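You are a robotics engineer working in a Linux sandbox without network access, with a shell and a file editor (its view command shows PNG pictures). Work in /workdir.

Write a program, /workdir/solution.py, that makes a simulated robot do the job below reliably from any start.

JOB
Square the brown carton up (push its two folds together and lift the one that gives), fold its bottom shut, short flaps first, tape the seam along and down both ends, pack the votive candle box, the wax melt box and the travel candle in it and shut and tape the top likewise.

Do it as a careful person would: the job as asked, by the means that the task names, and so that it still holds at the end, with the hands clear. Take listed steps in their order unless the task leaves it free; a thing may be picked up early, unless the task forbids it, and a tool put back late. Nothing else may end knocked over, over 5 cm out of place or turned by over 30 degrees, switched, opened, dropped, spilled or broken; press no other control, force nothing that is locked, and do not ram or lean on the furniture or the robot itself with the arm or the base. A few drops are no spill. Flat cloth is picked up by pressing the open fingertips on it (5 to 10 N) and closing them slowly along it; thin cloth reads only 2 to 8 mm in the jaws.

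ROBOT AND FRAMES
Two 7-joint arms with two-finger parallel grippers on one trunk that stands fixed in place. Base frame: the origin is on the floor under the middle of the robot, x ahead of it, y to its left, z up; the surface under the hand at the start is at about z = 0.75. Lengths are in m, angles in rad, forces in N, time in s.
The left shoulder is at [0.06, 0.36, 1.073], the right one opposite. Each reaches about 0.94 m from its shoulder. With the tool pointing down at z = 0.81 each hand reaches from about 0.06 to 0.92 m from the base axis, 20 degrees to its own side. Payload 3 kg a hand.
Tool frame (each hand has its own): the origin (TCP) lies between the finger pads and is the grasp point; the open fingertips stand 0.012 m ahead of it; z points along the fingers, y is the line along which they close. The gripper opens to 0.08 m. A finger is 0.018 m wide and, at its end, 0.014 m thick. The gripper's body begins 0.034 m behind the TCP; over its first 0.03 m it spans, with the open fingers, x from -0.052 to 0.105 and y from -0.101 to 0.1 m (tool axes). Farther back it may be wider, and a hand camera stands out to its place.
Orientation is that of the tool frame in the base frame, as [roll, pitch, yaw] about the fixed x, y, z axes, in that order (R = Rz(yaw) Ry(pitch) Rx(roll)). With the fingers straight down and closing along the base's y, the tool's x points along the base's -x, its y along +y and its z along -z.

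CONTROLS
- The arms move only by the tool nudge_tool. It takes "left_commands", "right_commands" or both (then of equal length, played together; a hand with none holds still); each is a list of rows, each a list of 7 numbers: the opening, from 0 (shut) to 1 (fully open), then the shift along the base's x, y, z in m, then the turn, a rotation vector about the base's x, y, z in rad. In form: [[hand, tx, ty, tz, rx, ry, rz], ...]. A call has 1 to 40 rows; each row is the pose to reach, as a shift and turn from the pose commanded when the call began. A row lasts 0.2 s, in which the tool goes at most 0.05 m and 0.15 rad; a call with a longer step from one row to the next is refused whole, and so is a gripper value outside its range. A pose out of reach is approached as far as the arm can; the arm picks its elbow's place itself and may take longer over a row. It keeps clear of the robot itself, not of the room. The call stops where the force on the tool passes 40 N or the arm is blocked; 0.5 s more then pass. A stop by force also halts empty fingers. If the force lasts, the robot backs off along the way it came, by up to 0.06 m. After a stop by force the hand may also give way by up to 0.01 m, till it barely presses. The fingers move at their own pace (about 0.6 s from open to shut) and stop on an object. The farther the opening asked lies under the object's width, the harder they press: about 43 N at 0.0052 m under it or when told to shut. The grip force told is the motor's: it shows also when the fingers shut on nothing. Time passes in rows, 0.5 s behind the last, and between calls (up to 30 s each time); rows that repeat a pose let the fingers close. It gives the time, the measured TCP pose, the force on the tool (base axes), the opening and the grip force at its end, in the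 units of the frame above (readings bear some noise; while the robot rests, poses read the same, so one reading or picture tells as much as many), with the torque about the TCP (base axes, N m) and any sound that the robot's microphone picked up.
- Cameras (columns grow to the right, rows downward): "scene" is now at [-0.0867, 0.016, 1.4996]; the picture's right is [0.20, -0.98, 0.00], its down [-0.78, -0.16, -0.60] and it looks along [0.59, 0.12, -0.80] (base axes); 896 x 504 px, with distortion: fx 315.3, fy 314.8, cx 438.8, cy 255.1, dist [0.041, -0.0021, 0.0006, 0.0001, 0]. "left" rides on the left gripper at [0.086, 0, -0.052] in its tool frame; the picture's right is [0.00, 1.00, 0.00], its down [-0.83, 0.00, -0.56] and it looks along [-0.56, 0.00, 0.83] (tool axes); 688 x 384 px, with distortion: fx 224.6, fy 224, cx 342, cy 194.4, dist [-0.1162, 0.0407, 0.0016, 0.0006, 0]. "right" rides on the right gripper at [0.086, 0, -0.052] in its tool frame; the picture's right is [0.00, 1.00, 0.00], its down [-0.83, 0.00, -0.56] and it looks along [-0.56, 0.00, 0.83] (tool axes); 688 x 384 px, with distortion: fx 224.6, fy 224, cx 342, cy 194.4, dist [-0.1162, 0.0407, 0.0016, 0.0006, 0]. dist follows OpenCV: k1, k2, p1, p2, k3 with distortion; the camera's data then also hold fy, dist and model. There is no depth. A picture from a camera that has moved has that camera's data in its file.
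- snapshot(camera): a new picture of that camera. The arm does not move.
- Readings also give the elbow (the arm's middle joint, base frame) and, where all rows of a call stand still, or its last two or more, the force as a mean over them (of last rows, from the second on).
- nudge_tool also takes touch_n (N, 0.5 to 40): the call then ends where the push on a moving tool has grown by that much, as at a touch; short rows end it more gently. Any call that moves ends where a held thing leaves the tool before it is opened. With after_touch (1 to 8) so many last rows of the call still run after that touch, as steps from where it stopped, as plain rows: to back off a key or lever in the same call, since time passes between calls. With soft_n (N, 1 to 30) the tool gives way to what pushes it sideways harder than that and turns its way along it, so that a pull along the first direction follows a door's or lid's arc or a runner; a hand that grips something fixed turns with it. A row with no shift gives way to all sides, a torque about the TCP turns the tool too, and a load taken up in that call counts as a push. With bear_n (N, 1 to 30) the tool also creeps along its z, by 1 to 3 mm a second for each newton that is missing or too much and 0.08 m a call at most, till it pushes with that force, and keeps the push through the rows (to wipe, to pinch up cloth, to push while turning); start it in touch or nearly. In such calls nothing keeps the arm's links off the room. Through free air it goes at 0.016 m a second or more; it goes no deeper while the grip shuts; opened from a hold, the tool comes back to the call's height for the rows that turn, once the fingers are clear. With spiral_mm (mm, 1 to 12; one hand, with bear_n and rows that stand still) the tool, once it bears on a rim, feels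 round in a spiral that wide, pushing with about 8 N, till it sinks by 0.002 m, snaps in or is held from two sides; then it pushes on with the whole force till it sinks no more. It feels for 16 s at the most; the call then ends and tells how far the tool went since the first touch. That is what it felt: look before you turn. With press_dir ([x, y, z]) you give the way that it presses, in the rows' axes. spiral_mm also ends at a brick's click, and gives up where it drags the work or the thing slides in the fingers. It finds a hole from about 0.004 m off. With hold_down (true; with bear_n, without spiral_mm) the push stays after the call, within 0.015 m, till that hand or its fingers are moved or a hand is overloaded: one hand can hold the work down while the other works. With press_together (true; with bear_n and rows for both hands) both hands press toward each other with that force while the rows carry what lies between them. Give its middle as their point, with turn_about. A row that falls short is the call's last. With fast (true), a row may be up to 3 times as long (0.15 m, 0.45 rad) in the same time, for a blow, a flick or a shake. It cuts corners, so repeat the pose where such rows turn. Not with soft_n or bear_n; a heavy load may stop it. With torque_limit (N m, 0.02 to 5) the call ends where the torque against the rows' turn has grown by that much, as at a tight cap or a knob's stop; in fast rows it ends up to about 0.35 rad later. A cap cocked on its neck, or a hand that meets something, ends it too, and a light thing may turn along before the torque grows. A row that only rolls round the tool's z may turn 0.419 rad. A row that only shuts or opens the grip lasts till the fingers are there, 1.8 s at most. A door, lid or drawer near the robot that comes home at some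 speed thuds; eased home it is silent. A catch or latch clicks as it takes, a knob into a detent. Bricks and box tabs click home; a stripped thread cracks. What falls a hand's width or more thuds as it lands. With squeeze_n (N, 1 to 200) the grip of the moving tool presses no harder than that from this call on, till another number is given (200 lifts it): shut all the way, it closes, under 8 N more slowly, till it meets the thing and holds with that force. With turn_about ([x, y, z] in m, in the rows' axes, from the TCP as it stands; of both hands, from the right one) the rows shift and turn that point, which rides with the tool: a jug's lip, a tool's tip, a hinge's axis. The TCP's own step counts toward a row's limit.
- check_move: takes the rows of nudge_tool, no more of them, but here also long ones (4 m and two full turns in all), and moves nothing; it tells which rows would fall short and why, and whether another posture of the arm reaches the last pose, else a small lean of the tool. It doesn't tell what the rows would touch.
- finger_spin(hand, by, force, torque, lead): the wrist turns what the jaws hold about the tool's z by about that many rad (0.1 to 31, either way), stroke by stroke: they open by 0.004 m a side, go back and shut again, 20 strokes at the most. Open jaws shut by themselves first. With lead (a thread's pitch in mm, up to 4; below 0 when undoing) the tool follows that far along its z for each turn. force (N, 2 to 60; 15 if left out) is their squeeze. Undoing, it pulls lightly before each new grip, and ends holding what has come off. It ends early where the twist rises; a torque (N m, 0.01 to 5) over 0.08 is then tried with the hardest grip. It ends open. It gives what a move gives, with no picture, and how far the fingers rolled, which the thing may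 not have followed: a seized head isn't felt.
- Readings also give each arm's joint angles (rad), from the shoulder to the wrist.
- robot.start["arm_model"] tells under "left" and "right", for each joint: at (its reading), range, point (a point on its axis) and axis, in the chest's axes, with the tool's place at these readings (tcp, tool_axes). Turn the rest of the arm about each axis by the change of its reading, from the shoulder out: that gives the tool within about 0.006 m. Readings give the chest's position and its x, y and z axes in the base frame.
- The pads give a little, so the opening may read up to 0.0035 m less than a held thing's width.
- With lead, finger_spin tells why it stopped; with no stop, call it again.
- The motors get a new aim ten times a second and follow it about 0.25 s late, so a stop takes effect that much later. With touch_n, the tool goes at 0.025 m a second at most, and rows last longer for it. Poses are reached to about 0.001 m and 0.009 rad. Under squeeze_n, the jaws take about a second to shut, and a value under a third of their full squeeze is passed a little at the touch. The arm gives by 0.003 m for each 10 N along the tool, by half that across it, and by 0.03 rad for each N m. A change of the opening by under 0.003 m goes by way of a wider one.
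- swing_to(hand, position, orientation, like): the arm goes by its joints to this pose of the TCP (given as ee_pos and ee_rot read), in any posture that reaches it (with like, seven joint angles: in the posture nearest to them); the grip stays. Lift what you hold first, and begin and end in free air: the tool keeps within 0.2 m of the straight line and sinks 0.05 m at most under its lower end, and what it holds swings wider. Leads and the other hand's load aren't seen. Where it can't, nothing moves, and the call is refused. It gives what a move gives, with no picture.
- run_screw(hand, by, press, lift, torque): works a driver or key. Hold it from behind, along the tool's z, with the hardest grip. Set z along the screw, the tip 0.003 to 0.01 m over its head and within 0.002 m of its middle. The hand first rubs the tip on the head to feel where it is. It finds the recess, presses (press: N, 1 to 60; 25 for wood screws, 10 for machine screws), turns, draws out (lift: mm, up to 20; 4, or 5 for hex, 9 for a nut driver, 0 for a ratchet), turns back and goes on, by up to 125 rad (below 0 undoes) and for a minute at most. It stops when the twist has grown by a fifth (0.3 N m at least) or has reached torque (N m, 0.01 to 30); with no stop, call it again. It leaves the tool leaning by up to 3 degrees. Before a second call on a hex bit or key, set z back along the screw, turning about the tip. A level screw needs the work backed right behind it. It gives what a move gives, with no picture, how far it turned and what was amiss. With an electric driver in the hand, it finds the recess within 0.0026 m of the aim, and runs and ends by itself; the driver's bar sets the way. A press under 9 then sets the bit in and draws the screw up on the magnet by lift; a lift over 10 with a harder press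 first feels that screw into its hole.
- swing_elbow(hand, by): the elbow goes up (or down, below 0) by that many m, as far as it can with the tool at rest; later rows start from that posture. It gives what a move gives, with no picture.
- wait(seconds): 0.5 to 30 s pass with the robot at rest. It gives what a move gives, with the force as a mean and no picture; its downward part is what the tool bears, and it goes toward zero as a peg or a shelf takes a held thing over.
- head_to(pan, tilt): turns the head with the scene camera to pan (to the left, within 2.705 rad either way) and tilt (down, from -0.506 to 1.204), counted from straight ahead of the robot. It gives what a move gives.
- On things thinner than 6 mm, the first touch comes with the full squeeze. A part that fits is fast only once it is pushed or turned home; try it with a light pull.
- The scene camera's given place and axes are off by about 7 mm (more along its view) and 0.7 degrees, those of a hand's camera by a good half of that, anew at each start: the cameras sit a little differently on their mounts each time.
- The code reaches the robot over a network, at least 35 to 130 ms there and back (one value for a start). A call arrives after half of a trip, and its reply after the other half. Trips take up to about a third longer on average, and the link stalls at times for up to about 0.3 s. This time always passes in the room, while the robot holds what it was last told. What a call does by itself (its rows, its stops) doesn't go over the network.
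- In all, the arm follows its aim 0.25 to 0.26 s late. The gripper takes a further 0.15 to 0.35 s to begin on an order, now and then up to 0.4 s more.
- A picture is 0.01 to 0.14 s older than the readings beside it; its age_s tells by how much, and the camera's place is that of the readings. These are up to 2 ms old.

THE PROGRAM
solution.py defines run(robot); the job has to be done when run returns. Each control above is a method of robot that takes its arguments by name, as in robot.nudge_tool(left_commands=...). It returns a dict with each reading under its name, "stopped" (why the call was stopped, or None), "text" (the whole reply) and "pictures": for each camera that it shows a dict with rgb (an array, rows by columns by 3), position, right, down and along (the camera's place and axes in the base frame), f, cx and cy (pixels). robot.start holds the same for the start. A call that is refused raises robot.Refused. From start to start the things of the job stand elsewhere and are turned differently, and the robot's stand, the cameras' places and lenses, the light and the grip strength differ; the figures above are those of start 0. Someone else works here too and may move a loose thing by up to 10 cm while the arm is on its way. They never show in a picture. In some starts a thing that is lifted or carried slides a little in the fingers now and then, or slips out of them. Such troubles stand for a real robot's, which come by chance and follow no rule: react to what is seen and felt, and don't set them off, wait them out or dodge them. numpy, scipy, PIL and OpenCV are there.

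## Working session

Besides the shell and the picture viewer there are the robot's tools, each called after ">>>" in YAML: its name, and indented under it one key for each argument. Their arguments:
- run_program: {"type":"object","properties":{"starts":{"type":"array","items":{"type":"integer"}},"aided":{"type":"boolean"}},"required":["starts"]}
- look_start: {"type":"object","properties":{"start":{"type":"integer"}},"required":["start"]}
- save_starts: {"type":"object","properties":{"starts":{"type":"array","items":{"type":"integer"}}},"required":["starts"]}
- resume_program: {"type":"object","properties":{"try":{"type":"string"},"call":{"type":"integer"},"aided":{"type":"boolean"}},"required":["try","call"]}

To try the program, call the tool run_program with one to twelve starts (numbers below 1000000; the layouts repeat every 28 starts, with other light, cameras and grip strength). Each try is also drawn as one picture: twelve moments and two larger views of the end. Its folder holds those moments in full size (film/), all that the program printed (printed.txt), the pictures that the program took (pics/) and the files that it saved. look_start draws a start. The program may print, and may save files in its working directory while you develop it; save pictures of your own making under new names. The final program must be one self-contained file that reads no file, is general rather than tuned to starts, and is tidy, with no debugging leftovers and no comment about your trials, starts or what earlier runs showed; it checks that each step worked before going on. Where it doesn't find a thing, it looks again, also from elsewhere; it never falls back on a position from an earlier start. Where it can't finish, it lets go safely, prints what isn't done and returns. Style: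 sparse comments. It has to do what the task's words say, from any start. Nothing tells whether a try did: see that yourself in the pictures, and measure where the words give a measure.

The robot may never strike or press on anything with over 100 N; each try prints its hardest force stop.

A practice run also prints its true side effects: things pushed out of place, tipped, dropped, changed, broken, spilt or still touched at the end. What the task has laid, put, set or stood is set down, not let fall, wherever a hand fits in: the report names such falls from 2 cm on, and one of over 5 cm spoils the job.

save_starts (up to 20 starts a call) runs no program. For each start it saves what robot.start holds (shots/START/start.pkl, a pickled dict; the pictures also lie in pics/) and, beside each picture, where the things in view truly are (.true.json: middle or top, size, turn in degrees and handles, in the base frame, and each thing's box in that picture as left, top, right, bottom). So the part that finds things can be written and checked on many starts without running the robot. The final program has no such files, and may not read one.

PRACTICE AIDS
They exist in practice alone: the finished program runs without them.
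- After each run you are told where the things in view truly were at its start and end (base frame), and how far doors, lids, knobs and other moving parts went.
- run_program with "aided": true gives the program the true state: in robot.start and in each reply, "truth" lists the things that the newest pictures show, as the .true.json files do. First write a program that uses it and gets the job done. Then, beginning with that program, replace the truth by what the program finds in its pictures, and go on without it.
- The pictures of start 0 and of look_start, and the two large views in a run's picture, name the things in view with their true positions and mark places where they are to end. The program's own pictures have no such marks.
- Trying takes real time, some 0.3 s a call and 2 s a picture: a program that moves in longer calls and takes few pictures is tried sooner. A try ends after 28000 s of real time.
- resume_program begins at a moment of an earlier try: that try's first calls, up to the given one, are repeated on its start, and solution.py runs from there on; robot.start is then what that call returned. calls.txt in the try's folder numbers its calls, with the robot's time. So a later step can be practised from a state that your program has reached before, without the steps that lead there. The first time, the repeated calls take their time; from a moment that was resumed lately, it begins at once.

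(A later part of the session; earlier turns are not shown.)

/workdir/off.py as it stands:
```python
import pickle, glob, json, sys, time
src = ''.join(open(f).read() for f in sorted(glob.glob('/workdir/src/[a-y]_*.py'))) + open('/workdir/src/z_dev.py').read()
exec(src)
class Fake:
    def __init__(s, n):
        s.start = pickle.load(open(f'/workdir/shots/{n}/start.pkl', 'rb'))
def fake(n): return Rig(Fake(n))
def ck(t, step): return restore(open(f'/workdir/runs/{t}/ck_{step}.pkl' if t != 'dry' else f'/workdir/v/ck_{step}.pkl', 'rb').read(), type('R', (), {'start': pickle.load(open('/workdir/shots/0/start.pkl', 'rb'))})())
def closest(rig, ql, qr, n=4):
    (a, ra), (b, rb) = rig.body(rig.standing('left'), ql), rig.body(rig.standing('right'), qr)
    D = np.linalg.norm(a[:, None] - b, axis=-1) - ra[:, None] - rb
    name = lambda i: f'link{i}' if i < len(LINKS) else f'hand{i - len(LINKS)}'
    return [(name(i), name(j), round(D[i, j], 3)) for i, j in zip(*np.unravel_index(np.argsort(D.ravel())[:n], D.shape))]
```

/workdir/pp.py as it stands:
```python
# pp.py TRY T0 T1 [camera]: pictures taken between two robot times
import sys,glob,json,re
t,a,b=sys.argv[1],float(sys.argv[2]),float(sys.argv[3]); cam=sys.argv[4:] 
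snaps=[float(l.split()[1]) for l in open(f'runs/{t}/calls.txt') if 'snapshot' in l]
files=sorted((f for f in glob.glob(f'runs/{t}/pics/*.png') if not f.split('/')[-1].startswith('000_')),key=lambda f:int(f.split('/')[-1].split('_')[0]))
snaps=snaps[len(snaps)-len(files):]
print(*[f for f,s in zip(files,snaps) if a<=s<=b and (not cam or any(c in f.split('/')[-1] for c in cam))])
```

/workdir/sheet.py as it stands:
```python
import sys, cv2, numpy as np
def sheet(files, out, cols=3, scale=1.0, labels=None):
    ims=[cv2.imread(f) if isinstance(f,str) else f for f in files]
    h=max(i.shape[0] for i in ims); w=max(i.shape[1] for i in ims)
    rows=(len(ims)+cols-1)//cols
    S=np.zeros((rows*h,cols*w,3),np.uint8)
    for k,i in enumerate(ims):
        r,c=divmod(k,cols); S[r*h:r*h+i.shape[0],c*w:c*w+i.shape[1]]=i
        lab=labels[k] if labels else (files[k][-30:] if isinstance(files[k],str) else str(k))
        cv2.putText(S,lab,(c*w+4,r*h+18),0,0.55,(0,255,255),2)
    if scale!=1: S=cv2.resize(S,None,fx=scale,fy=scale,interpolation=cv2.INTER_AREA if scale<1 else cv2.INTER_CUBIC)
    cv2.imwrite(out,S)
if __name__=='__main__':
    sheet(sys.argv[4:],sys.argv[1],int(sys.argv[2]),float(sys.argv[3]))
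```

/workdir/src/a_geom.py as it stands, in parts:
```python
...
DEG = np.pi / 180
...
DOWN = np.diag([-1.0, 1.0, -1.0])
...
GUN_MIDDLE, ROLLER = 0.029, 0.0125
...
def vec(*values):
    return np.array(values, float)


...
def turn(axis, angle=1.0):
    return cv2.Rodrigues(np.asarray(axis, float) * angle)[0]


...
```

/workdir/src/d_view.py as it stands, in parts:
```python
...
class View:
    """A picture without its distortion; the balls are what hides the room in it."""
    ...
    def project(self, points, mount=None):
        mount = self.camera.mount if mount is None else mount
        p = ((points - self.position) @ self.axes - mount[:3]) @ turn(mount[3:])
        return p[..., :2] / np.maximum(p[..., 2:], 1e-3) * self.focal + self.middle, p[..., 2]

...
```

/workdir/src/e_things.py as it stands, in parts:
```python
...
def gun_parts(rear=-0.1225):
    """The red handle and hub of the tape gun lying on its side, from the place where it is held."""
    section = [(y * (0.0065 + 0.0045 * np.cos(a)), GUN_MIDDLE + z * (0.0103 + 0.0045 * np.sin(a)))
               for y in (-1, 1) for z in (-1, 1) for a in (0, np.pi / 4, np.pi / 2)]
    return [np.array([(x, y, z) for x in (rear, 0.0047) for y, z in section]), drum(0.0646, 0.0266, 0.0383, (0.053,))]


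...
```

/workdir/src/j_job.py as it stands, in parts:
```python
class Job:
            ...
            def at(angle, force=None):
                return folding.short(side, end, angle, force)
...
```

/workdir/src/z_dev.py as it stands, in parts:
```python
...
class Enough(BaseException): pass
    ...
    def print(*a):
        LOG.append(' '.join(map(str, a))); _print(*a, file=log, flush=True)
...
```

>>> run_program:
  starts: [30,9,33]
  aided: true

```text
start 30: the program ran to its end; ended at 282 s after 150 calls; force stops 0; side effects: none; picture: runs/057_start30/film.png
truly, at the start (base frame, m): brown carton middle [0.464, 0.122, 0.752], turned -76.0 degrees; votive candle box middle [0.482, 0.327, 0.77], turned 9.0 degrees; brown carton inside top [0.423, 0.111, 0.823], turned -76.0 degrees; wax melt box middle [0.617, 0.438, 0.764], turned -42.0 degrees; travel candle middle [0.752, 0.474, 0.77], turned -82.0 degrees; brown carton back top flap middle [0.579, 0.006, 0.761], turned to 0.0 degrees (shut 90.0, open 0.0); brown carton back wall middle [0.498, -0.014, 0.761], turned to 178.0 degrees (shut 90.0, open 0.0); red tape gun middle [0.591, -0.153, 0.779], turned 8.0 degrees; brown carton front top flap middle [0.545, 0.142, 0.752], turned to 0.0 degrees (shut 90.0, open 0.0); brown carton back bottom flap middle [0.417, -0.034, 0.761], turned to 0.0 degrees (shut 90.0, open 0.0); brown carton left top flap middle [0.534, 0.17, 0.758], turned to 0.0 degrees (shut 90.0, open 0.0); brown carton left wall middle [0.457, 0.151, 0.758], turned to 2.0 degrees (shut 90.0, open 0.0); brown carton front bottom flap middle [0.383, 0.101, 0.752], turned to 0.0 degrees (shut 90.0, open 0.0); brown carton left bottom flap middle [0.379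, 0.131, 0.758], turned to 0.0 degrees (shut 90.0, open 0.0); carton leaflet middle [0.921, 0.184, 0.883], turned -87.0 degrees
truly, at the end (base frame, m): brown carton middle [0.494, 0.003, 0.869], turned -2.0 degrees; votive candle box middle [0.482, 0.327, 0.77], turned 9.0 degrees; brown carton inside top [0.497, 0.075, 0.911], turned -2.0 degrees; wax melt box middle [0.617, 0.438, 0.764], turned -42.0 degrees; travel candle middle [0.752, 0.474, 0.77], turned -82.0 degrees; brown carton left bottom flap middle [0.434, 0.076, 0.914], turned to 88.6 degrees (shut 90.0, open 0.0); brown carton left wall middle [0.398, 0.079, 0.869], turned to 87.6 degrees (shut 90.0, open 0.0); brown carton front bottom flap middle [0.495, 0.031, 0.939], turned to 52.6 degrees (shut 90.0, open 0.0); brown carton back bottom flap middle [0.504, 0.118, 0.939], turned to 52.6 degrees (shut 90.0, open 0.0); brown carton back wall middle [0.506, 0.146, 0.869], turned to 92.4 degrees (shut 90.0, open 0.0); brown carton left top flap middle [0.398, 0.079, 0.789], turned to -0.0 degrees (shut 90.0, open 0.0); brown carton right bottom flap middle [0.566, 0.073, 0.914], turned to 88.6 degrees (shut 90.0, open 0.0); brown carton front top flap middle [0.494, 0.003, 0.785], turned to 0.4 degrees (shut 90.0, open 0.0); brown carton back top flap middle [0.506, 0.145, 0.785], turned to 1.7 degrees (shut 90.0, open 0.0); brown carton right wall middle [0.602, 0.071, 0.869], turned to 87.6 degrees (shut 90.0, open 0.0); red tape gun middle [0.557, -0.206, 0.779], turned -12.0 degrees
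truly, parts that move: brown carton back top flap turns from 90 (shut) to 0 (open) degrees: 0 at the start, -0.6 to 2.9 on the way, 1.7 at the end; brown carton back wall turns from 90 (shut) to 0 (open) degrees: 178 at the start, 45 to 178 on the way, 92.4 at the end; brown carton front top flap turns from 90 (shut) to 0 (open) degrees: 0 at the start, -1 to 1.8 on the way, 0.4 at the end; brown carton back bottom flap turns from 90 (shut) to 0 (open) degrees: 0 at the start, -1.4 to 90.3 on the way, 52.6 at the end; brown carton left top flap turns from 90 (shut) to 0 (open) degrees: 0 at the start, 0 to 0 on the way, -0 at the end; brown carton left wall turns from 90 (shut) to 0 (open) degrees: 2 at the start, 2 to 135 on the way, 87.6 at the end; brown carton front bottom flap turns from 90 (shut) to 0 (open) degrees: 0 at the start, -1.7 to 90.4 on the way, 52.6 at the end; brown carton left bottom flap turns from 90 (shut) to 0 (open) degrees: 0 at the start, 0 to 105.2 on the way, 88.6 at the end
Trouble in seal: a swing was stopped
UNDONE shutting and taping the bottom, packing the votive candle box, packing the wax melt box, packing the travel candle, shutting and taping the top, putting the tape gun back

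start 9: the program ran to its end; ended at 413 s after 246 calls; force stops 0; side effects: none; picture: runs/057_start9/film.png
truly, at the start (base frame, m): brown carton middle [0.44, 0.16, 0.752], turned -90.0 degrees; votive candle box middle [0.43, 0.395, 0.77], turned 58.0 degrees; brown carton inside top [0.398, 0.16, 0.823], turned -90.0 degrees; wax melt box middle [0.338, 0.453, 0.764], turned 93.0 degrees; travel candle middle [0.626, 0.402, 0.77], turned 110.0 degrees; brown carton back wall middle [0.44, 0.02, 0.761], turned to 178.0 degrees (shut 90.0, open 0.0); brown carton back top flap middle [0.524, 0.02, 0.761], turned to 0.0 degrees (shut 90.0, open 0.0); brown carton front top flap middle [0.524, 0.16, 0.752], turned to 0.0 degrees (shut 90.0, open 0.0); brown carton left wall middle [0.44, 0.19, 0.758], turned to 2.0 degrees (shut 90.0, open 0.0); brown carton left top flap middle [0.52, 0.19, 0.758], turned to 0.0 degrees (shut 90.0, open 0.0); brown carton back bottom flap middle [0.356, 0.02, 0.761], turned to 0.0 degrees (shut 90.0, open 0.0); brown carton front bottom flap middle [0.356, 0.16, 0.752], turned to 0.0 degrees (shut 90.0, open 0.0); brown carton left bottom flap middle [0.36, 0.19, 0.758], turned to 0.0 degrees (shut 90.0, open 0.0); carton leaflet middle [0.769, 0.09, 0.883], turned -90.0 degrees; red tape gun middle [0.459, -0.213, 0.779], turned 5.0 degrees
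truly, at the end (base frame, m): brown carton middle [0.371, 0.108, 0.869], turned 9.0 degrees; votive candle box middle [0.43, 0.395, 0.77], turned 58.0 degrees; brown carton inside top [0.36, 0.179, 0.911], turned 9.0 degrees; wax melt box middle [0.338, 0.453, 0.764], turned 93.0 degrees; travel candle middle [0.626, 0.402, 0.77], turned 110.0 degrees; brown carton left bottom flap middle [0.298, 0.168, 0.914], turned to 88.6 degrees (shut 90.0, open 0.0); brown carton left wall middle [0.262, 0.164, 0.869], turned to 87.3 degrees (shut 90.0, open 0.0); brown carton front bottom flap middle [0.367, 0.136, 0.939], turned to 52.7 degrees (shut 90.0, open 0.0); brown carton back bottom flap middle [0.36, 0.223, 0.939], turned to 52.6 degrees (shut 90.0, open 0.0); brown carton back wall middle [0.355, 0.251, 0.869], turned to 92.7 degrees (shut 90.0, open 0.0); brown carton left top flap middle [0.262, 0.164, 0.789], turned to -0.0 degrees (shut 90.0, open 0.0); brown carton right bottom flap middle [0.428, 0.191, 0.914], turned to 88.7 degrees (shut 90.0, open 0.0); brown carton front top flap middle [0.371, 0.108, 0.785], turned to -0.7 degrees (shut 90.0, open 0.0); brown carton back top flap middle [0.356, 0.25, 0.785], turned to 1.7 degrees (shut 90.0, open 0.0); brown carton right wall middle [0.464, 0.195, 0.869], turned to 87.3 degrees (shut 90.0, open 0.0)
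truly, parts that move: brown carton back wall turns from 90 (shut) to 0 (open) degrees: 178 at the start, 45 to 178 on the way, 92.7 at the end; brown carton back top flap turns from 90 (shut) to 0 (open) degrees: 0 at the start, -0.9 to 2.1 on the way, 1.7 at the end; brown carton front top flap turns from 90 (shut) to 0 (open) degrees: 0 at the start, -0.7 to 3.7 on the way, -0.7 at the end; brown carton left wall turns from 90 (shut) to 0 (open) degrees: 2 at the start, 2 to 135 on the way, 87.3 at the end; brown carton left top flap turns from 90 (shut) to 0 (open) degrees: 0 at the start, 0 to 0 on the way, -0 at the end; brown carton back bottom flap turns from 90 (shut) to 0 (open) degrees: 0 at the start, -1.1 to 90.3 on the way, 52.6 at the end; brown carton front bottom flap turns from 90 (shut) to 0 (open) degrees: 0 at the start, -1.7 to 90.4 on the way, 52.7 at the end; brown carton left bottom flap turns from 90 (shut) to 0 (open) degrees: 0 at the start, 0 to 105.3 on the way, 88.6 at the end
Trouble in seal: a hand met nothing to press on
UNDONE shutting and taping the bottom, packing the votive candle box, packing the wax melt box, packing the travel candle, shutting and taping the top

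start 33: the program ran to its end; ended at 423 s after 248 calls; force stops 0; side effects: none; picture: runs/057_start33/film.png
truly, at the start (base frame, m): votive candle box middle [0.44, 0.51, 0.77], turned 68.0 degrees; brown carton inside top [0.458, 0.238, 0.823], turned -113.0 degrees; wax melt box middle [0.334, 0.348, 0.764], turned 91.0 degrees; travel candle middle [0.552, 0.426, 0.77], turned 35.0 degrees; brown carton back top flap middle [0.521, 0.06, 0.761], turned to 0.0 degrees (shut 90.0, open 0.0); brown carton back wall middle [0.443, 0.093, 0.761], turned to 178.0 degrees (shut 90.0, open 0.0); brown carton back bottom flap middle [0.366, 0.125, 0.761], turned to 0.0 degrees (shut 90.0, open 0.0); red tape gun middle [0.451, -0.164, 0.779], turned 11.0 degrees; brown carton front top flap middle [0.575, 0.189, 0.752], turned to 0.0 degrees (shut 90.0, open 0.0); brown carton left top flap middle [0.583, 0.219, 0.758], turned to 0.0 degrees (shut 90.0, open 0.0); brown carton left wall middle [0.509, 0.25, 0.758], turned to 2.0 degrees (shut 90.0, open 0.0); brown carton front bottom flap middle [0.42, 0.254, 0.752], turned to 0.0 degrees (shut 90.0, open 0.0); brown carton left bottom flap middle [0.435, 0.28, 0.758], turned to 0.0 degrees (shut 90.0, open 0.0); carton leaflet middle [0.806, 0.164, 0.883], turned -95.0 degrees
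truly, at the end (base frame, m): brown carton middle [0.515, 0.017, 0.869], turned 1.0 degrees; votive candle box middle [0.44, 0.51, 0.77], turned 68.0 degrees; brown carton inside top [0.514, 0.089, 0.911], turned 1.0 degrees; wax melt box middle [0.334, 0.348, 0.764], turned 91.0 degrees; travel candle middle [0.552, 0.426, 0.77], turned 35.0 degrees; brown carton left bottom flap middle [0.451, 0.086, 0.913], turned to 89.9 degrees (shut 90.0, open 0.0); brown carton left wall middle [0.415, 0.088, 0.869], turned to 87.2 degrees (shut 90.0, open 0.0); brown carton front bottom flap middle [0.514, 0.053, 0.917], turned to 90.3 degrees (shut 90.0, open 0.0); brown carton back bottom flap middle [0.52, 0.125, 0.917], turned to 90.2 degrees (shut 90.0, open 0.0); brown carton back wall middle [0.52, 0.16, 0.869], turned to 92.8 degrees (shut 90.0, open 0.0); brown carton left top flap middle [0.415, 0.088, 0.789], turned to 0.0 degrees (shut 90.0, open 0.0); brown carton front top flap middle [0.515, 0.017, 0.785], turned to 0.9 degrees (shut 90.0, open 0.0); brown carton back top flap middle [0.52, 0.16, 0.785], turned to 1.0 degrees (shut 90.0, open 0.0); red tape gun middle [0.445, -0.164, 0.779], turned 10.0 degrees; carton leaflet middle [0.806, 0.164, 0.883], turned -95.0 degrees
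truly, parts that move: brown carton back top flap turns from 90 (shut) to 0 (open) degrees: 0 at the start, -0.8 to 2.3 on the way, 1 at the end; brown carton back wall turns from 90 (shut) to 0 (open) degrees: 178 at the start, 45 to 178 on the way, 92.8 at the end; brown carton back bottom flap turns from 90 (shut) to 0 (open) degrees: 0 at the start, -1.5 to 90.3 on the way, 90.2 at the end; brown carton front top flap turns from 90 (shut) to 0 (open) degrees: 0 at the start, 0 to 1.4 on the way, 0.9 at the end; brown carton left top flap turns from 90 (shut) to 0 (open) degrees: 0 at the start, 0 to 0 on the way, 0 at the end; brown carton left wall turns from 90 (shut) to 0 (open) degrees: 2 at the start, 2 to 135 on the way, 87.2 at the end; brown carton front bottom flap turns from 90 (shut) to 0 (open) degrees: 0 at the start, -1.8 to 90.4 on the way, 90.3 at the end; brown carton left bottom flap turns from 90 (shut) to 0 (open) degrees: 0 at the start, 0 to 106.5 on the way, 89.9 at the end
UNDONE packing the votive candle box, packing the wax melt box, packing the travel candle, shutting and taping the top
```

```bash
cd /workdir && grep -h -E "opened 85|borne|creased" runs/057_start*/log.txt; for s in 30 9; do echo "-- $s"; sed -n '/left 62/,/== .*lay_gun/p' runs/057_start$s/log.txt | cut -c1-150 | sed 's/ B= sq87//' | head -64; done
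```

```text
62 opened 85 L -4,12,10 R 3,-11,9 sq80 @6,-15,0.2
63 borne L -2,13,12 R 1,-12,16 sq80 @6,-16,-0.4
73 creased L 0,0,0 R 2,-5,18 sq135 @-8,42,0.2
114 opened 85 L -4,10,8 R 1,-10,10 sq80 @4,-17,1.4
115 borne L -3,12,9 R 1,-11,16 sq80 @4,-17,1.8
124 creased L 0,-1,1 R 0,-2,8 sq135 @-7,50,0.2
89 opened 85 L 2,11,9 R -3,-10,11 sq79 @-3,-15,1.5
90 borne L 2,11,9 R -4,-10,16 sq80 @-3,-15,0.8
99 creased L -1,0,0 R -1,-4,14 sq135 @15,43,-0.5
-- 30
233 left 62 L -2,-1,4 R 0,0,9 B= Bk62 sq87 @9,3,-1.1
240 seam held L 0,1,16 R 0,0,0 @10,3,-1.1
    (0.5043, 0.0741, 1.0) [0.0007 0.0009 0.0091] [ 3. 91. 90. 90. 90.]
    (0.4981, 0.0755, 1.6) [0.0018 0.0009 0.0089] [-2. 45. 62. 50. 50.]
    (0.4979, 0.0756, 1.7) [0.0018 0.0009 0.0098] [-2. -3. 62. 50. 50.]
240 SEE inverted (0.5043, 0.0741, 1.0) err -2,1,2.2 v 3 91 90 90 90 [shut n116 a0.89 f0.53; shut n95 a0.86 f0.50; shut n96 a0.88 f0.51]
245 SEE tape (0.5693, -0.1916, 5.8) err -1,-0,-0.2 [tape n88 a0.73 f0.43; tape n191 a0.95 f0.92 m0.84]
247 SEE tape (0.5694, -0.1913, 5.8) err -1,-0,-0.2 [tape n196 a0.96 f0.93]
  held [ 2.4383  0.2599 -1.8336] [0.6601 0.2833] 63 0.93
258 gun 0.0000 17.8 L -1,-2,15 R 1,-1,1 @2,-0,-2.2
  SWING right 2.04 stopped (right hand): the held thing left the tool; the commanded pose is now the measured one
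260   note_swing:2106 r0  L 0,-1,5 R 1,0,0 B= Bf88 sq87 @2,-0,-2.2
Trouble in seal: a swing was stopped
  RETRY 260 seal:1871 tape:2269 tape:1933 aim_gun:1920 enter:452 arrives:450 swing_over:513 swing:529 
== 11review call 140 t 263
269 SEE inverted (0.4976, 0.0740, -2.3) err -2,-0,-0.1 v 3 54 54 54 52 [inve n353 a0.93 f0.66; inve n318 a0.93 f0.59; inve n260 a0.73 f0.53] Bf53 Bk53
269 SEE tape (0.5232, -0.2180, 348.2) err -3,-0,0.2 [tape n23 a0.70 f0.22; tape n70 a0.90 f0.65 m0.67]
== 12end call 150 t 282
-- 9
255 left 62 L 2,-2,5 R -1,0,8 B= Bk61 sq88 @1,1,0.4
262 seam held L -2,0,17 R 0,-1,0 @1,0,0.7
    (0.4703, 0.1016, 1.5) [0.0008 0.0008 0.0119] [ 1. 90. 90. 90. 90.]
    (0.4692, 0.1017, 1.8) [0.0029 0.0008 0.0136] [ 0. 45. 45. 50. 50.]
    (0.4692, 0.1017, 1.8) [0.0029 0.0008 0.0136] [ 0. -1. 45. 50. 50.]
262 SEE inverted (0.4703, 0.1016, 1.5) err -2,0,-1.6 v 1 90 90 90 90 [shut n64 a0.86 f0.36; shut n62 a0.84 f0.44; shut n62 a0.84 f0.44]
269 SEE tape (0.4327, -0.2321, 5.3) err -0,0,0.3 [tape n222 a0.98 f0.94]
  held [ 1.5077 -0.4985 -2.3855] [0.4938 0.1929] 59 0.89
279 gun 0.0219 19.5 L -1,1,16 R 0,0,-4 @2,-0,-1.1
282   glide:485 r0 r[ -45 -333  260] L 0,0,17 R 0,0,-5 @2,-0,-1.1
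283   glide:485 r0 r[ -45 -333  362] L -1,0,17 R 0,0,-4 @2,-0,-1.1
285   glide:485 r0 r[ -12 -287  384] L -1,0,17 R 0,0,-5 @2,-0,-1.1
286   glide:485 r0 r[  29 -227  382] L -2,0,17 R 0,0,-4 @2,-0,-1.1
288   glide:485 r0 r[  71 -166  384] L -1,-1,18 R 2,-1,-4 @2,-0,-1.1
290   glide:485 r0 r[ 111 -108  383] L -2,0,17 R 0,0,-3 @2,-0,-1.1
291   glide:485 r0 r[151 -49 384] L 0,-1,16 R -1,0,-4 @2,-0,-1.1
293   glide:485 r0 r[186  -1 382] L -1,0,17 R 1,0,-4 @2,-0,-1.1
  held [ 0.9698 -0.9563 -0.0948] [-13.7711   0.283 ] 14 0.67
296   tape:1945 r0 r[186  -2 295] L -1,0,18 R 1,0,-3 @2,-0,1.3
297   tape:1945 r0 r[186   0 279] L 0,0,16 R 0,0,-4 @2,-0,1.3
298   bear:374 r0 r[182  -1 278] L -1,0,17 R 0,1,-5 @2,-0,1.3
298   bear:374 r0 r[178  -1 278] L -1,0,17 R 0,0,-4 @2,-0,1.3
299   bear:374 r0 r[174  -1 278] L 0,-1,17 R 1,0,-4 @2,-0,1.3
300   bear:374 r0 r[170  -1 279] L -1,0,18 R 3,1,-4 @2,-0,1.3
301   bear:374 r0 r[170  -2 279] L -2,0,17 R 3,1,-4 @2,-0,1.3
302   bear:374 r0 r[168  -2 278] L -1,0,17 R 4,0,-4 @2,-0,1.3
302   bear:374 r0 r[168  -2 278] L -2,0,18 R 4,0,-4 @2,-0,1.3
303   bear:374 r0 r[167  -2 279] L -2,0,17 R 3,0,-5 @2,-0,1.3
304   bear:374 r0 r[166  -2 279] L -2,0,18 R 5,1,-4 @2,-0,1.3
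304 far wall -0.0065 98 38 L -2,0,18 R 5,1,-4 @2,-0,1.3
306   tape:1949 r0 r[165  -2 299] L -2,0,16 R 4,1,-5 @2,-0,1.3
307   tape:1949 r0 r[165  -1 317] L -1,0,17 R 3,1,-3 @2,-0,1.3
309   tape:1949 r0 r[158  -1 332] L -2,0,17 R 3,0,-4 @2,-0,1.3
310   tape:1949 r0 r[143   0 341] L -1,0,17 R 4,0,-2 @2,-0,1.3
312   tape:1949 r0 r[126  -1 346] L -1,0,16 R 4,0,-2 @2,-0,1.3
313   tape:1949 r0 r[115   0 348] L -2,1,18 R 6,1,-3 @2,-0,1.3
314   bear:374 r0 r[115   0 347] L -1,-1,17 R 5,0,0 @2,-0,1.3
315   bear:374 r0 r[116   0 346] L 0,-1,17 R 5,0,3 @2,-0,1.3
315 top -0.0079 rips 0 L 0,-1,17 R 5,0,3 @2,-0,1.3
316   tape:1953 r1 r[ 92  -1 345] L -1,0,16 R 5,0,-1 @2,-0,1.3
318   tape:1953 r1 r[ 68  -2 346] L -1,0,16 R 7,0,0 @2,0,1.3
320   tape:1953 r1 r[ 45  -1 345] L -2,0,16 R 7,0,0 @2,0,1.3
320   tape:1953 r1 r[ 40  -1 346] L -1,0,18 R 7,-1,1 @2,0,1.3
320 middle rips 1 L -1,0,18 R 7,-1,1 @2,0,1.3
322   tape:1957 r2 l[-58   0 209] L -2,1,4 R 3,0,-4 Bf64 Bk67 Bl89 Br89 sq87 @-69,-12,8.7
323   tape:1958 r2 l[-77 100 227] L 0,-2,0 R 0,0,-4 Bf53 Bk51 Bl89 Br89 sq87 @-104,74,8.1
325   glide:485 r2 l[-14  78 307] L -1,0,1 R 0,0,-5 Bf53 Bk51 Bl89 Br89 sq87 @-104,74,8.1
327   glide:485 r2 l[ 30  63 226] L -1,-1,1 R 0,0,-4 Bf53 Bk51 Bl89 Br89 sq87 @-104,74,8.1
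328   tape:1960 r2 l[ 31  64 190] L 2,2,5 R 0,1,-4 Bf82 Bk60 Bl90 Br89 Tf4 sq87 @-104,70,7.8
329   bear:374 r2 l[ 31  64 188] L -2,0,7 R 1,0,-4 Bf84 Bk61 Bl90 Br89 Tf4 sq87 @-104,70,7.8
330   bear:374 r2 l[ 31  64 186] L -2,0,6 R -1,-1,-4 Bf86 Bk62 Bl90 Br89 Tf4 sq87 @-104,70,7.8
330   bear:374 r2 l[ 31  64 186] L 1,0,7 R 0,0,-4 Bf87 Bk62 Bl90 Br89 Tf4 sq87 @-104,70,8.1
331   bear:374 r2 l[ 31  63 185] L 0,-2,8 R 0,0,-4 Bf88 Bk64 Bl90 Br90 Tf3 sq87 @-104,71,7.8
332   bear:374 r2 l[ 30  63 184] L 1,1,6 R 0,1,-5 B= Bk64 Tf3 sq87 @-104,71,7.8
333   bear:374 r2 l[ 31  63 183] L 0,-1,9 R -1,0,-4 B= Bk65 Tf3 sq87 @-104,71,7.8
334   tape:1963 r2 r[ 13  -1 342] L -1,0,10 R 4,0,-3 B= Bk65 Tf3 sq87 @-104,71,7.6
336   tape:1963 r2 r[-12   0 341] L 0,0,10 R 4,1,-4 B= Bk65 Tf3 sq87 @-104,71,7.6
338   tape:1963 r2 r[-36  -1 341] L -2,-1,10 R 4,0,-4 B= Bk65 sq87 @-104,71,7.5
339   tape:1963 r2 r[-62   0 340] L -2,0,10 R 5,0,-3 B= Bk65 sq87 @-104,72,7.6
341   tape:1963 r2 r[-86   0 340] L -2,0,10 R 4,0,-1 B= Bk65 sq87 @-104,72,7.3
342   tape:1963 r2 r[-92   0 340] L -2,1,10 R 3,-1,0 B= Bk65 sq87 @-104,72,7.3
343   tape:1964 r2 r[-111    0  335] L -2,1,9 R 2,0,0 B= Bk65 sq87 @-104,72,7.6
345   tape:1964 r2 r[-130    0  330] L -2,1,8 R 0,-1,0 B= Bk65 sq87 @-104,72,7.6
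346   tape:1964 r2 r[-150    0  324] L -2,0,8 R -1,0,0 B= Bk65 sq87 @-104,72,7.6
```

```bash
cd /workdir && sed -n '/left 62/,/== .*lay_gun/p' runs/057_start33/log.txt | cut -c1-130 | sed 's/ B= sq87//' | grep -v glide; python sheet.py v/a.png 2 1.0 $(ls runs/057_start33/pics/*.png | tail -2) $(python pp.py 057_start9 292 295) $(python pp.py 057_start9 274 277)
```

```text
275 left 62 L 1,-1,4 R 0,1,6 B= Bk63 sq87 @10,2,-1.0
282 seam held L 0,1,15 R 0,-1,-1 @10,1,-1.0
    (0.5141, 0.0921, -1.3) [0.0007 0.0007 0.012 ] [ 1. 91. 90. 90. 90.]
    (0.5038, 0.0945, 3.1) [0.0013 0.0007 0.0172] [-6. 45. 63. 50. 50.]
    (0.5036, 0.0945, 3.2) [0.0013 0.0007 0.0169] [-6. -2. 63. 50. 50.]
282 SEE inverted (0.5141, 0.0921, -1.3) err -3,4,-1.8 v 1 91 90 90 90 [shut n104 a0.78 f0.49; shut n89 a0.82 f0.46; shut n90 a0.83
289 SEE tape (0.4262, -0.1835, 10.7) err 0,2,-0.3 [tape n213 a0.92 f0.90]
  held [ 1.0419 -3.4512 -0.2797] [-1.4034 -0.406 ] 60 0.73
299 gun 0.0218 30.6 L 0,0,16 R 0,0,-3 @3,-4,-0.7
  held [-3.47   -0.7605 -0.1117] [-0.532   0.2909] 66 0.77
  held [-3.9548 -1.0843 -0.4388] [-0.3191  0.3851] 61 0.79
320   tape:1945 r0 r[165  -1 306] L -1,0,15 R 0,0,-4 @3,-4,-0.7
321   tape:1945 r0 r[165   0 288] L -1,0,16 R 1,1,-4 @3,-4,-0.7
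322   bear:374 r0 r[162   0 288] L -1,0,15 R 0,1,-5 @3,-4,-0.7
323   bear:374 r0 r[157   0 288] L 0,0,15 R 0,0,-4 @3,-4,-0.7
324   bear:374 r0 r[153  -1 289] L 0,-1,15 R 3,-1,-4 @3,-4,-0.7
324   bear:374 r0 r[153  -1 288] L 0,0,15 R 4,-1,-4 @3,-4,-0.7
325   bear:374 r0 r[152  -1 288] L -1,0,16 R 4,0,-4 @3,-4,-1.1
326   bear:374 r0 r[151  -1 288] L 0,-1,16 R 2,0,-4 @3,-4,-1.1
327   bear:374 r0 r[150  -2 288] L 0,0,16 R 4,0,-5 @3,-4,-1.1
327 far wall -0.0015 91 38 L 0,0,16 R 4,0,-5 @3,-4,-1.1
328   tape:1949 r1 r[149  -2 307] L -2,0,16 R 5,0,-4 @2,-4,-0.7
330   tape:1949 r2 r[149  -1 327] L -2,0,16 R 4,0,-4 @2,-4,-0.7
331   tape:1949 r3 r[141  -1 343] L -1,0,16 R 3,0,-2 @2,-4,-0.7
333   tape:1949 r3 r[127  -1 352] L -1,0,16 R 2,0,0 @2,-4,-0.7
334   tape:1949 r3 r[117  -1 353] L -1,0,16 R 0,1,0 @2,-4,-0.7
335   bear:374 r3 r[117   0 353] L 0,0,16 R 2,0,3 @3,-4,-1.1
335 top -0.0048 rips 3 L 0,0,16 R 2,0,3 @3,-4,-1.1
337   tape:1953 r4 r[ 94   0 352] L 0,-1,16 R 2,-1,4 @3,-4,-1.1
338   tape:1953 r5 r[ 70   0 352] L 0,0,15 R 1,0,6 @2,-4,-0.7
340   tape:1953 r6 r[ 46   0 353] L 0,0,15 R 1,-1,6 @2,-4,-0.7
341   tape:1953 r6 r[ 36   0 353] L 0,0,16 R 1,0,4 @2,-4,-0.7
341 middle rips 6 L 0,0,16 R 1,0,4 @2,-4,-0.7
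342   tape:1957 r6 l[-66  -8 207] L 0,-1,0 R 1,0,4 @3,-4,-1.1
344   tape:1958 r6 l[-85  92 228] L 0,0,0 R 1,0,4 @3,-4,-1.1
350   tape:1960 r6 l[ 29  61 187] L -1,0,0 R 0,0,4 @2,-4,-0.7
351   bear:374 r6 l[ 30  62 184] L 0,0,2 R 1,0,4 @2,-4,-0.7
351   bear:374 r6 l[ 30  62 183] L 0,0,11 R 0,0,3 @2,-4,-0.7
353   tape:1963 r7 r[ 13  -1 353] L 2,-1,11 R 2,0,8 @2,-4,-0.7
355   tape:1963 r8 r[-12   0 353] L 1,-1,10 R 1,0,10 @2,-4,-0.7
356   tape:1963 r9 r[-36  -1 352] L 1,0,10 R 2,0,10 @2,-4,-0.7
358   tape:1963 r9 r[-59  -1 351] L 0,0,10 R 1,0,12 @2,-4,-0.7
360   tape:1963 r10 r[-85  -1 348] L 1,0,11 R 1,1,8 @2,-4,-0.7
360   tape:1963 r11 r[-94   0 348] L 2,0,10 R 0,-1,4 @2,-4,-0.7
362   tape:1964 r11 r[-114   -1  343] L 0,1,12 R 0,0,8 @2,-4,-0.7
364   tape:1964 r11 r[-132   -1  339] L 0,-1,11 R 2,0,7 @2,-4,-0.7
365   tape:1964 r12 r[-152   -1  333] L 0,0,10 R 0,-1,6 @2,-4,-0.7
367   tape:1964 r12 r[-172    0  328] L 0,0,10 R -1,0,7 @2,-4,-0.7
368   tape:1964 r13 r[-190    0  321] L 0,1,11 R 0,1,5 @2,-4,-0.7
370   tape:1964 r13 r[-210   -2  315] L 0,1,11 R 0,0,-4 @2,-4,-0.7
372   tape:1964 r13 r[-226   -1  304] L 0,0,11 R 0,0,-4 @2,-4,-0.7
373   tape:1964 r13 r[-233   -2  294] L 1,0,12 R -1,0,-5 @2,-4,-0.7
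374   tape:1965 r13 r[-232   -1  290] L 0,-1,11 R 0,1,-5 @2,-4,-0.7
375   bear:374 r13 r[-228   -2  289] L 0,-1,11 R 0,0,-4 @2,-4,-0.7
376   bear:374 r13 r[-227   -2  290] L 0,0,11 R 1,0,-4 @2,-4,-0.7
376   bear:374 r14 r[-225   -1  290] L 0,1,11 R -4,0,-3 @2,-4,-0.7
376 near wall 0.0092 L 0,1,11 R -4,0,-3 @2,-4,-0.7
378   tape:1968 r14 r[-226   -1  272] L 0,-1,11 R -3,-1,-2 @3,-4,-0.3
380   tape:1968 r15 r[-225   -2  251] L 0,1,12 R -2,2,-3 @3,-4,-0.7
380   tape:1968 r15 r[-225   -2  248] L 0,1,12 R -3,0,-4 @3,-4,-0.7
382   tape:1970 r15 r[-207   -1  260] L 1,1,11 R -3,0,-5 @3,-4,-0.7
383   tape:1970 r15 r[-200   -1  265] L 0,1,12 R -2,0,-4 @3,-4,-0.7
384   tape:1970 r15 r[-191   -2  271] L 1,1,11 R -5,-1,-3 @3,-4,-0.7
  TEXT 384 ['heard: snap']
384 cut 52 True rips 15 L 1,1,11 R -5,-1,-3 @3,-4,-0.7
385   tape:1974 r15 r[-206   -2  271] L -1,0,12 R 0,1,-4 @3,-4,-0.7
  held [ 2.6687 -2.0535 -3.1889] [0.792 0.077] 67 0.76
387   tape:1978 r15 r[-217   -1  359] l[ 29  62 224] L 0,0,0 R 1,-1,-4 @3,-4,-0.7
388   tape:1978 r15 r[-217   -2  376] l[ 30  61 233] L 0,0,-1 R -1,0,-4 @3,-4,-0.7
== 11lay_gun call 228 t 388
```

View /workdir/v/a.png

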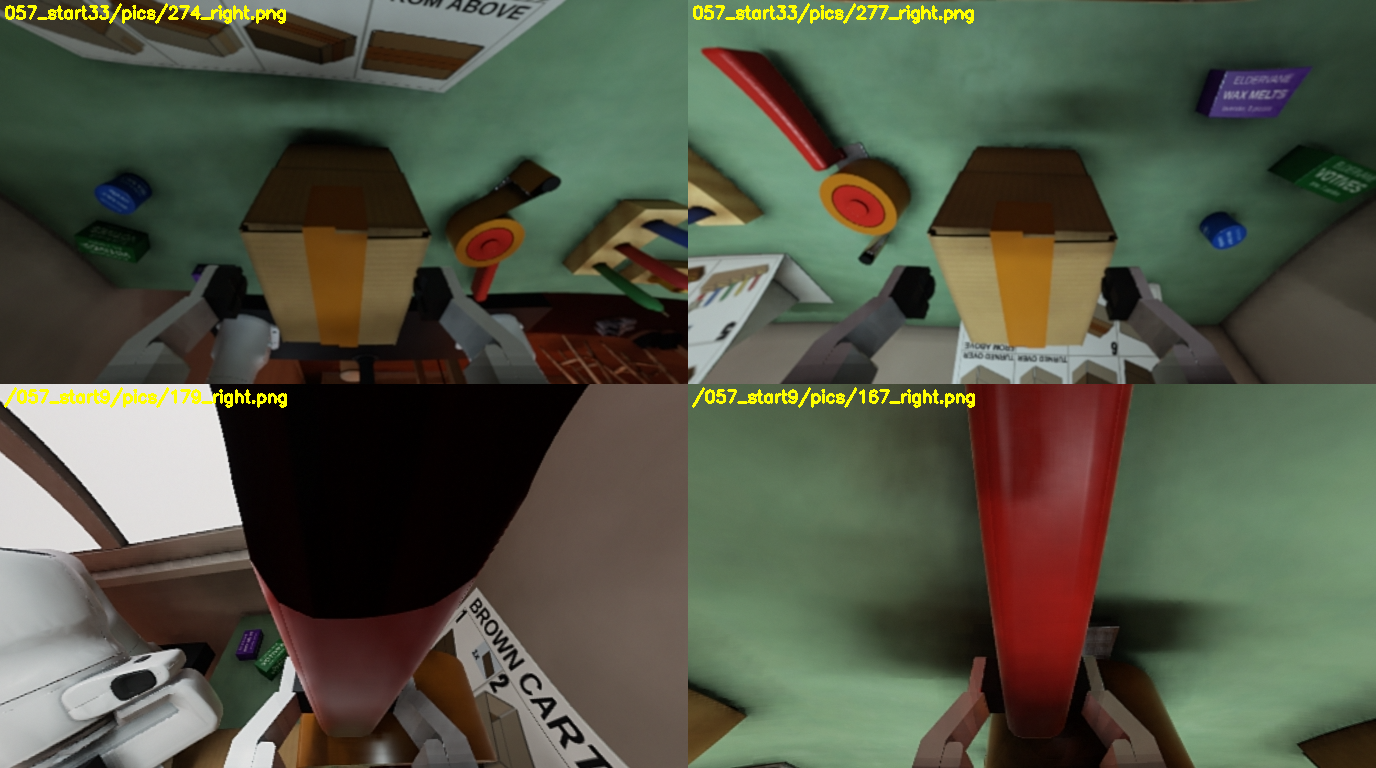

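```bash
cd /workdir && python sheet.py v/a.png 3 0.9 $(python pp.py 053_start32 615 625 left right) $(python pp.py 053_start32 660 668 left right) $(python pp.py 053_start32 1005 1012 left right)
```

```text
(no output)
```

View /workdir/v/a.png

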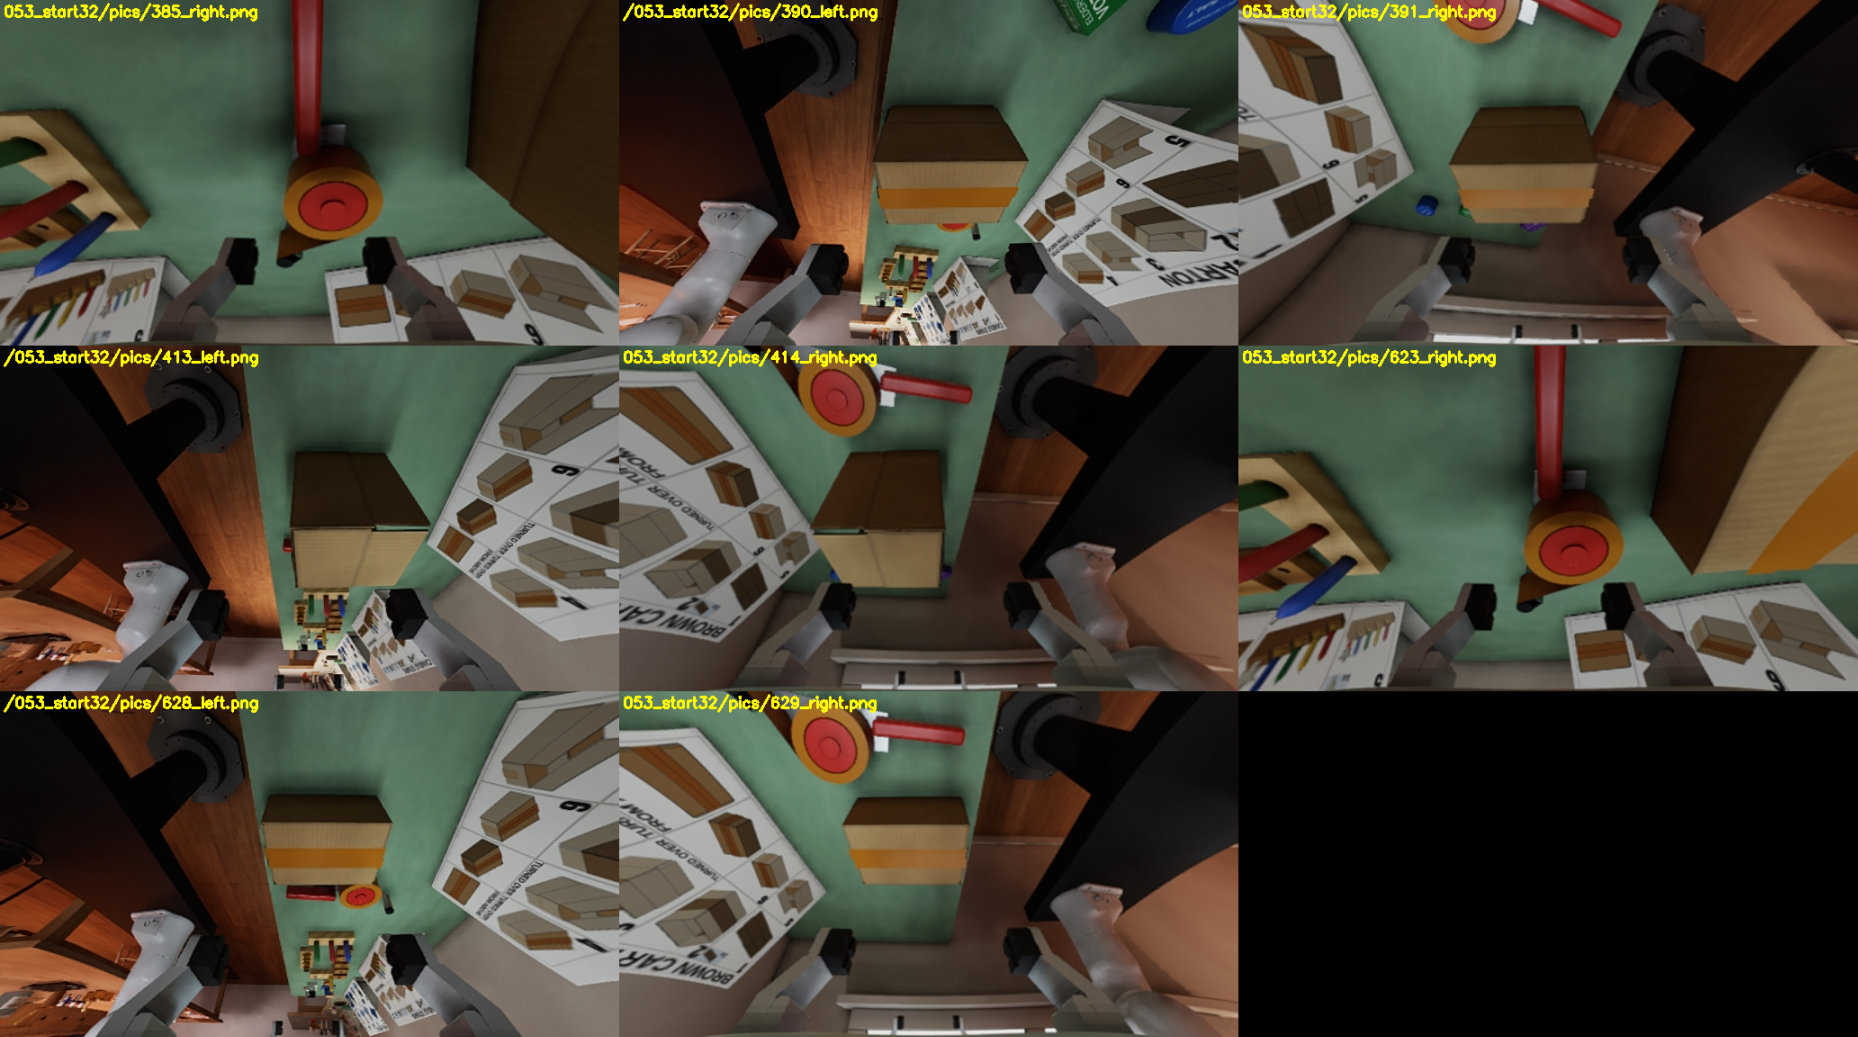

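```bash
cd /workdir && cat > t8.py <<'E'
from off import *
from PIL import Image
def load(f):
    d=json.load(open(f[:-4]+'.json')); d['rgb']=np.array(Image.open(f).convert('RGB')); return d
f='runs/057_start9/pics/179_right.png'; pic=load(f); print({k:v for k,v in pic.items() if k!='rgb'})
job=ck('057_start9','10seal'); cam=job.eyes.cameras['right']
v=View(cam,pic)
Rc=np.column_stack([[0,1,0],[-0.83,0,-0.56],[-0.56,0,0.83]]).astype(float); Rc/=np.linalg.norm(Rc,axis=0)
R=v.axes@Rc.T; p=v.position-R@vec(0.086,0,-0.052)
ims=[]
for d in (-10,-12,-14,-16):
    G=R@DOWN@turn(vec(0,-d*DEG,0)); part=p+(gun_parts(-0.05)[0]-vec(0.0015,-0.0005,GUN_MIDDLE-0.0015))@G.T
    im=np.clip(v.rgb*1.5,0,255).astype(np.uint8)[...,::-1].copy(); at=v.project(part)[0]
    cv2.polylines(im,[cv2.convexHull(at.astype(np.int32))],True,(0,255,255),1); cv2.putText(im,str(d),(200,150),0,0.8,(0,255,255),2); ims.append(im[120:,170:530])
cv2.imwrite('v/a.png',np.hstack(ims))
E
python t8.py
```

```text
{'position': [0.6693, 0.0526, 1.2169], 'right': [0.9899, 0.0259, -0.1393], 'down': [-0.1002, -0.5666, -0.8179], 'along': [-0.1001, 0.8236, -0.5583], 'f': 224.6, 'cx': 342.0, 'cy': 194.4, 'fy': 224.0, 'dist': [-0.1162, 0.0407, 0.0016, 0.0006, 0], 'model': 'radial', 'age_s': 0.141}
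```

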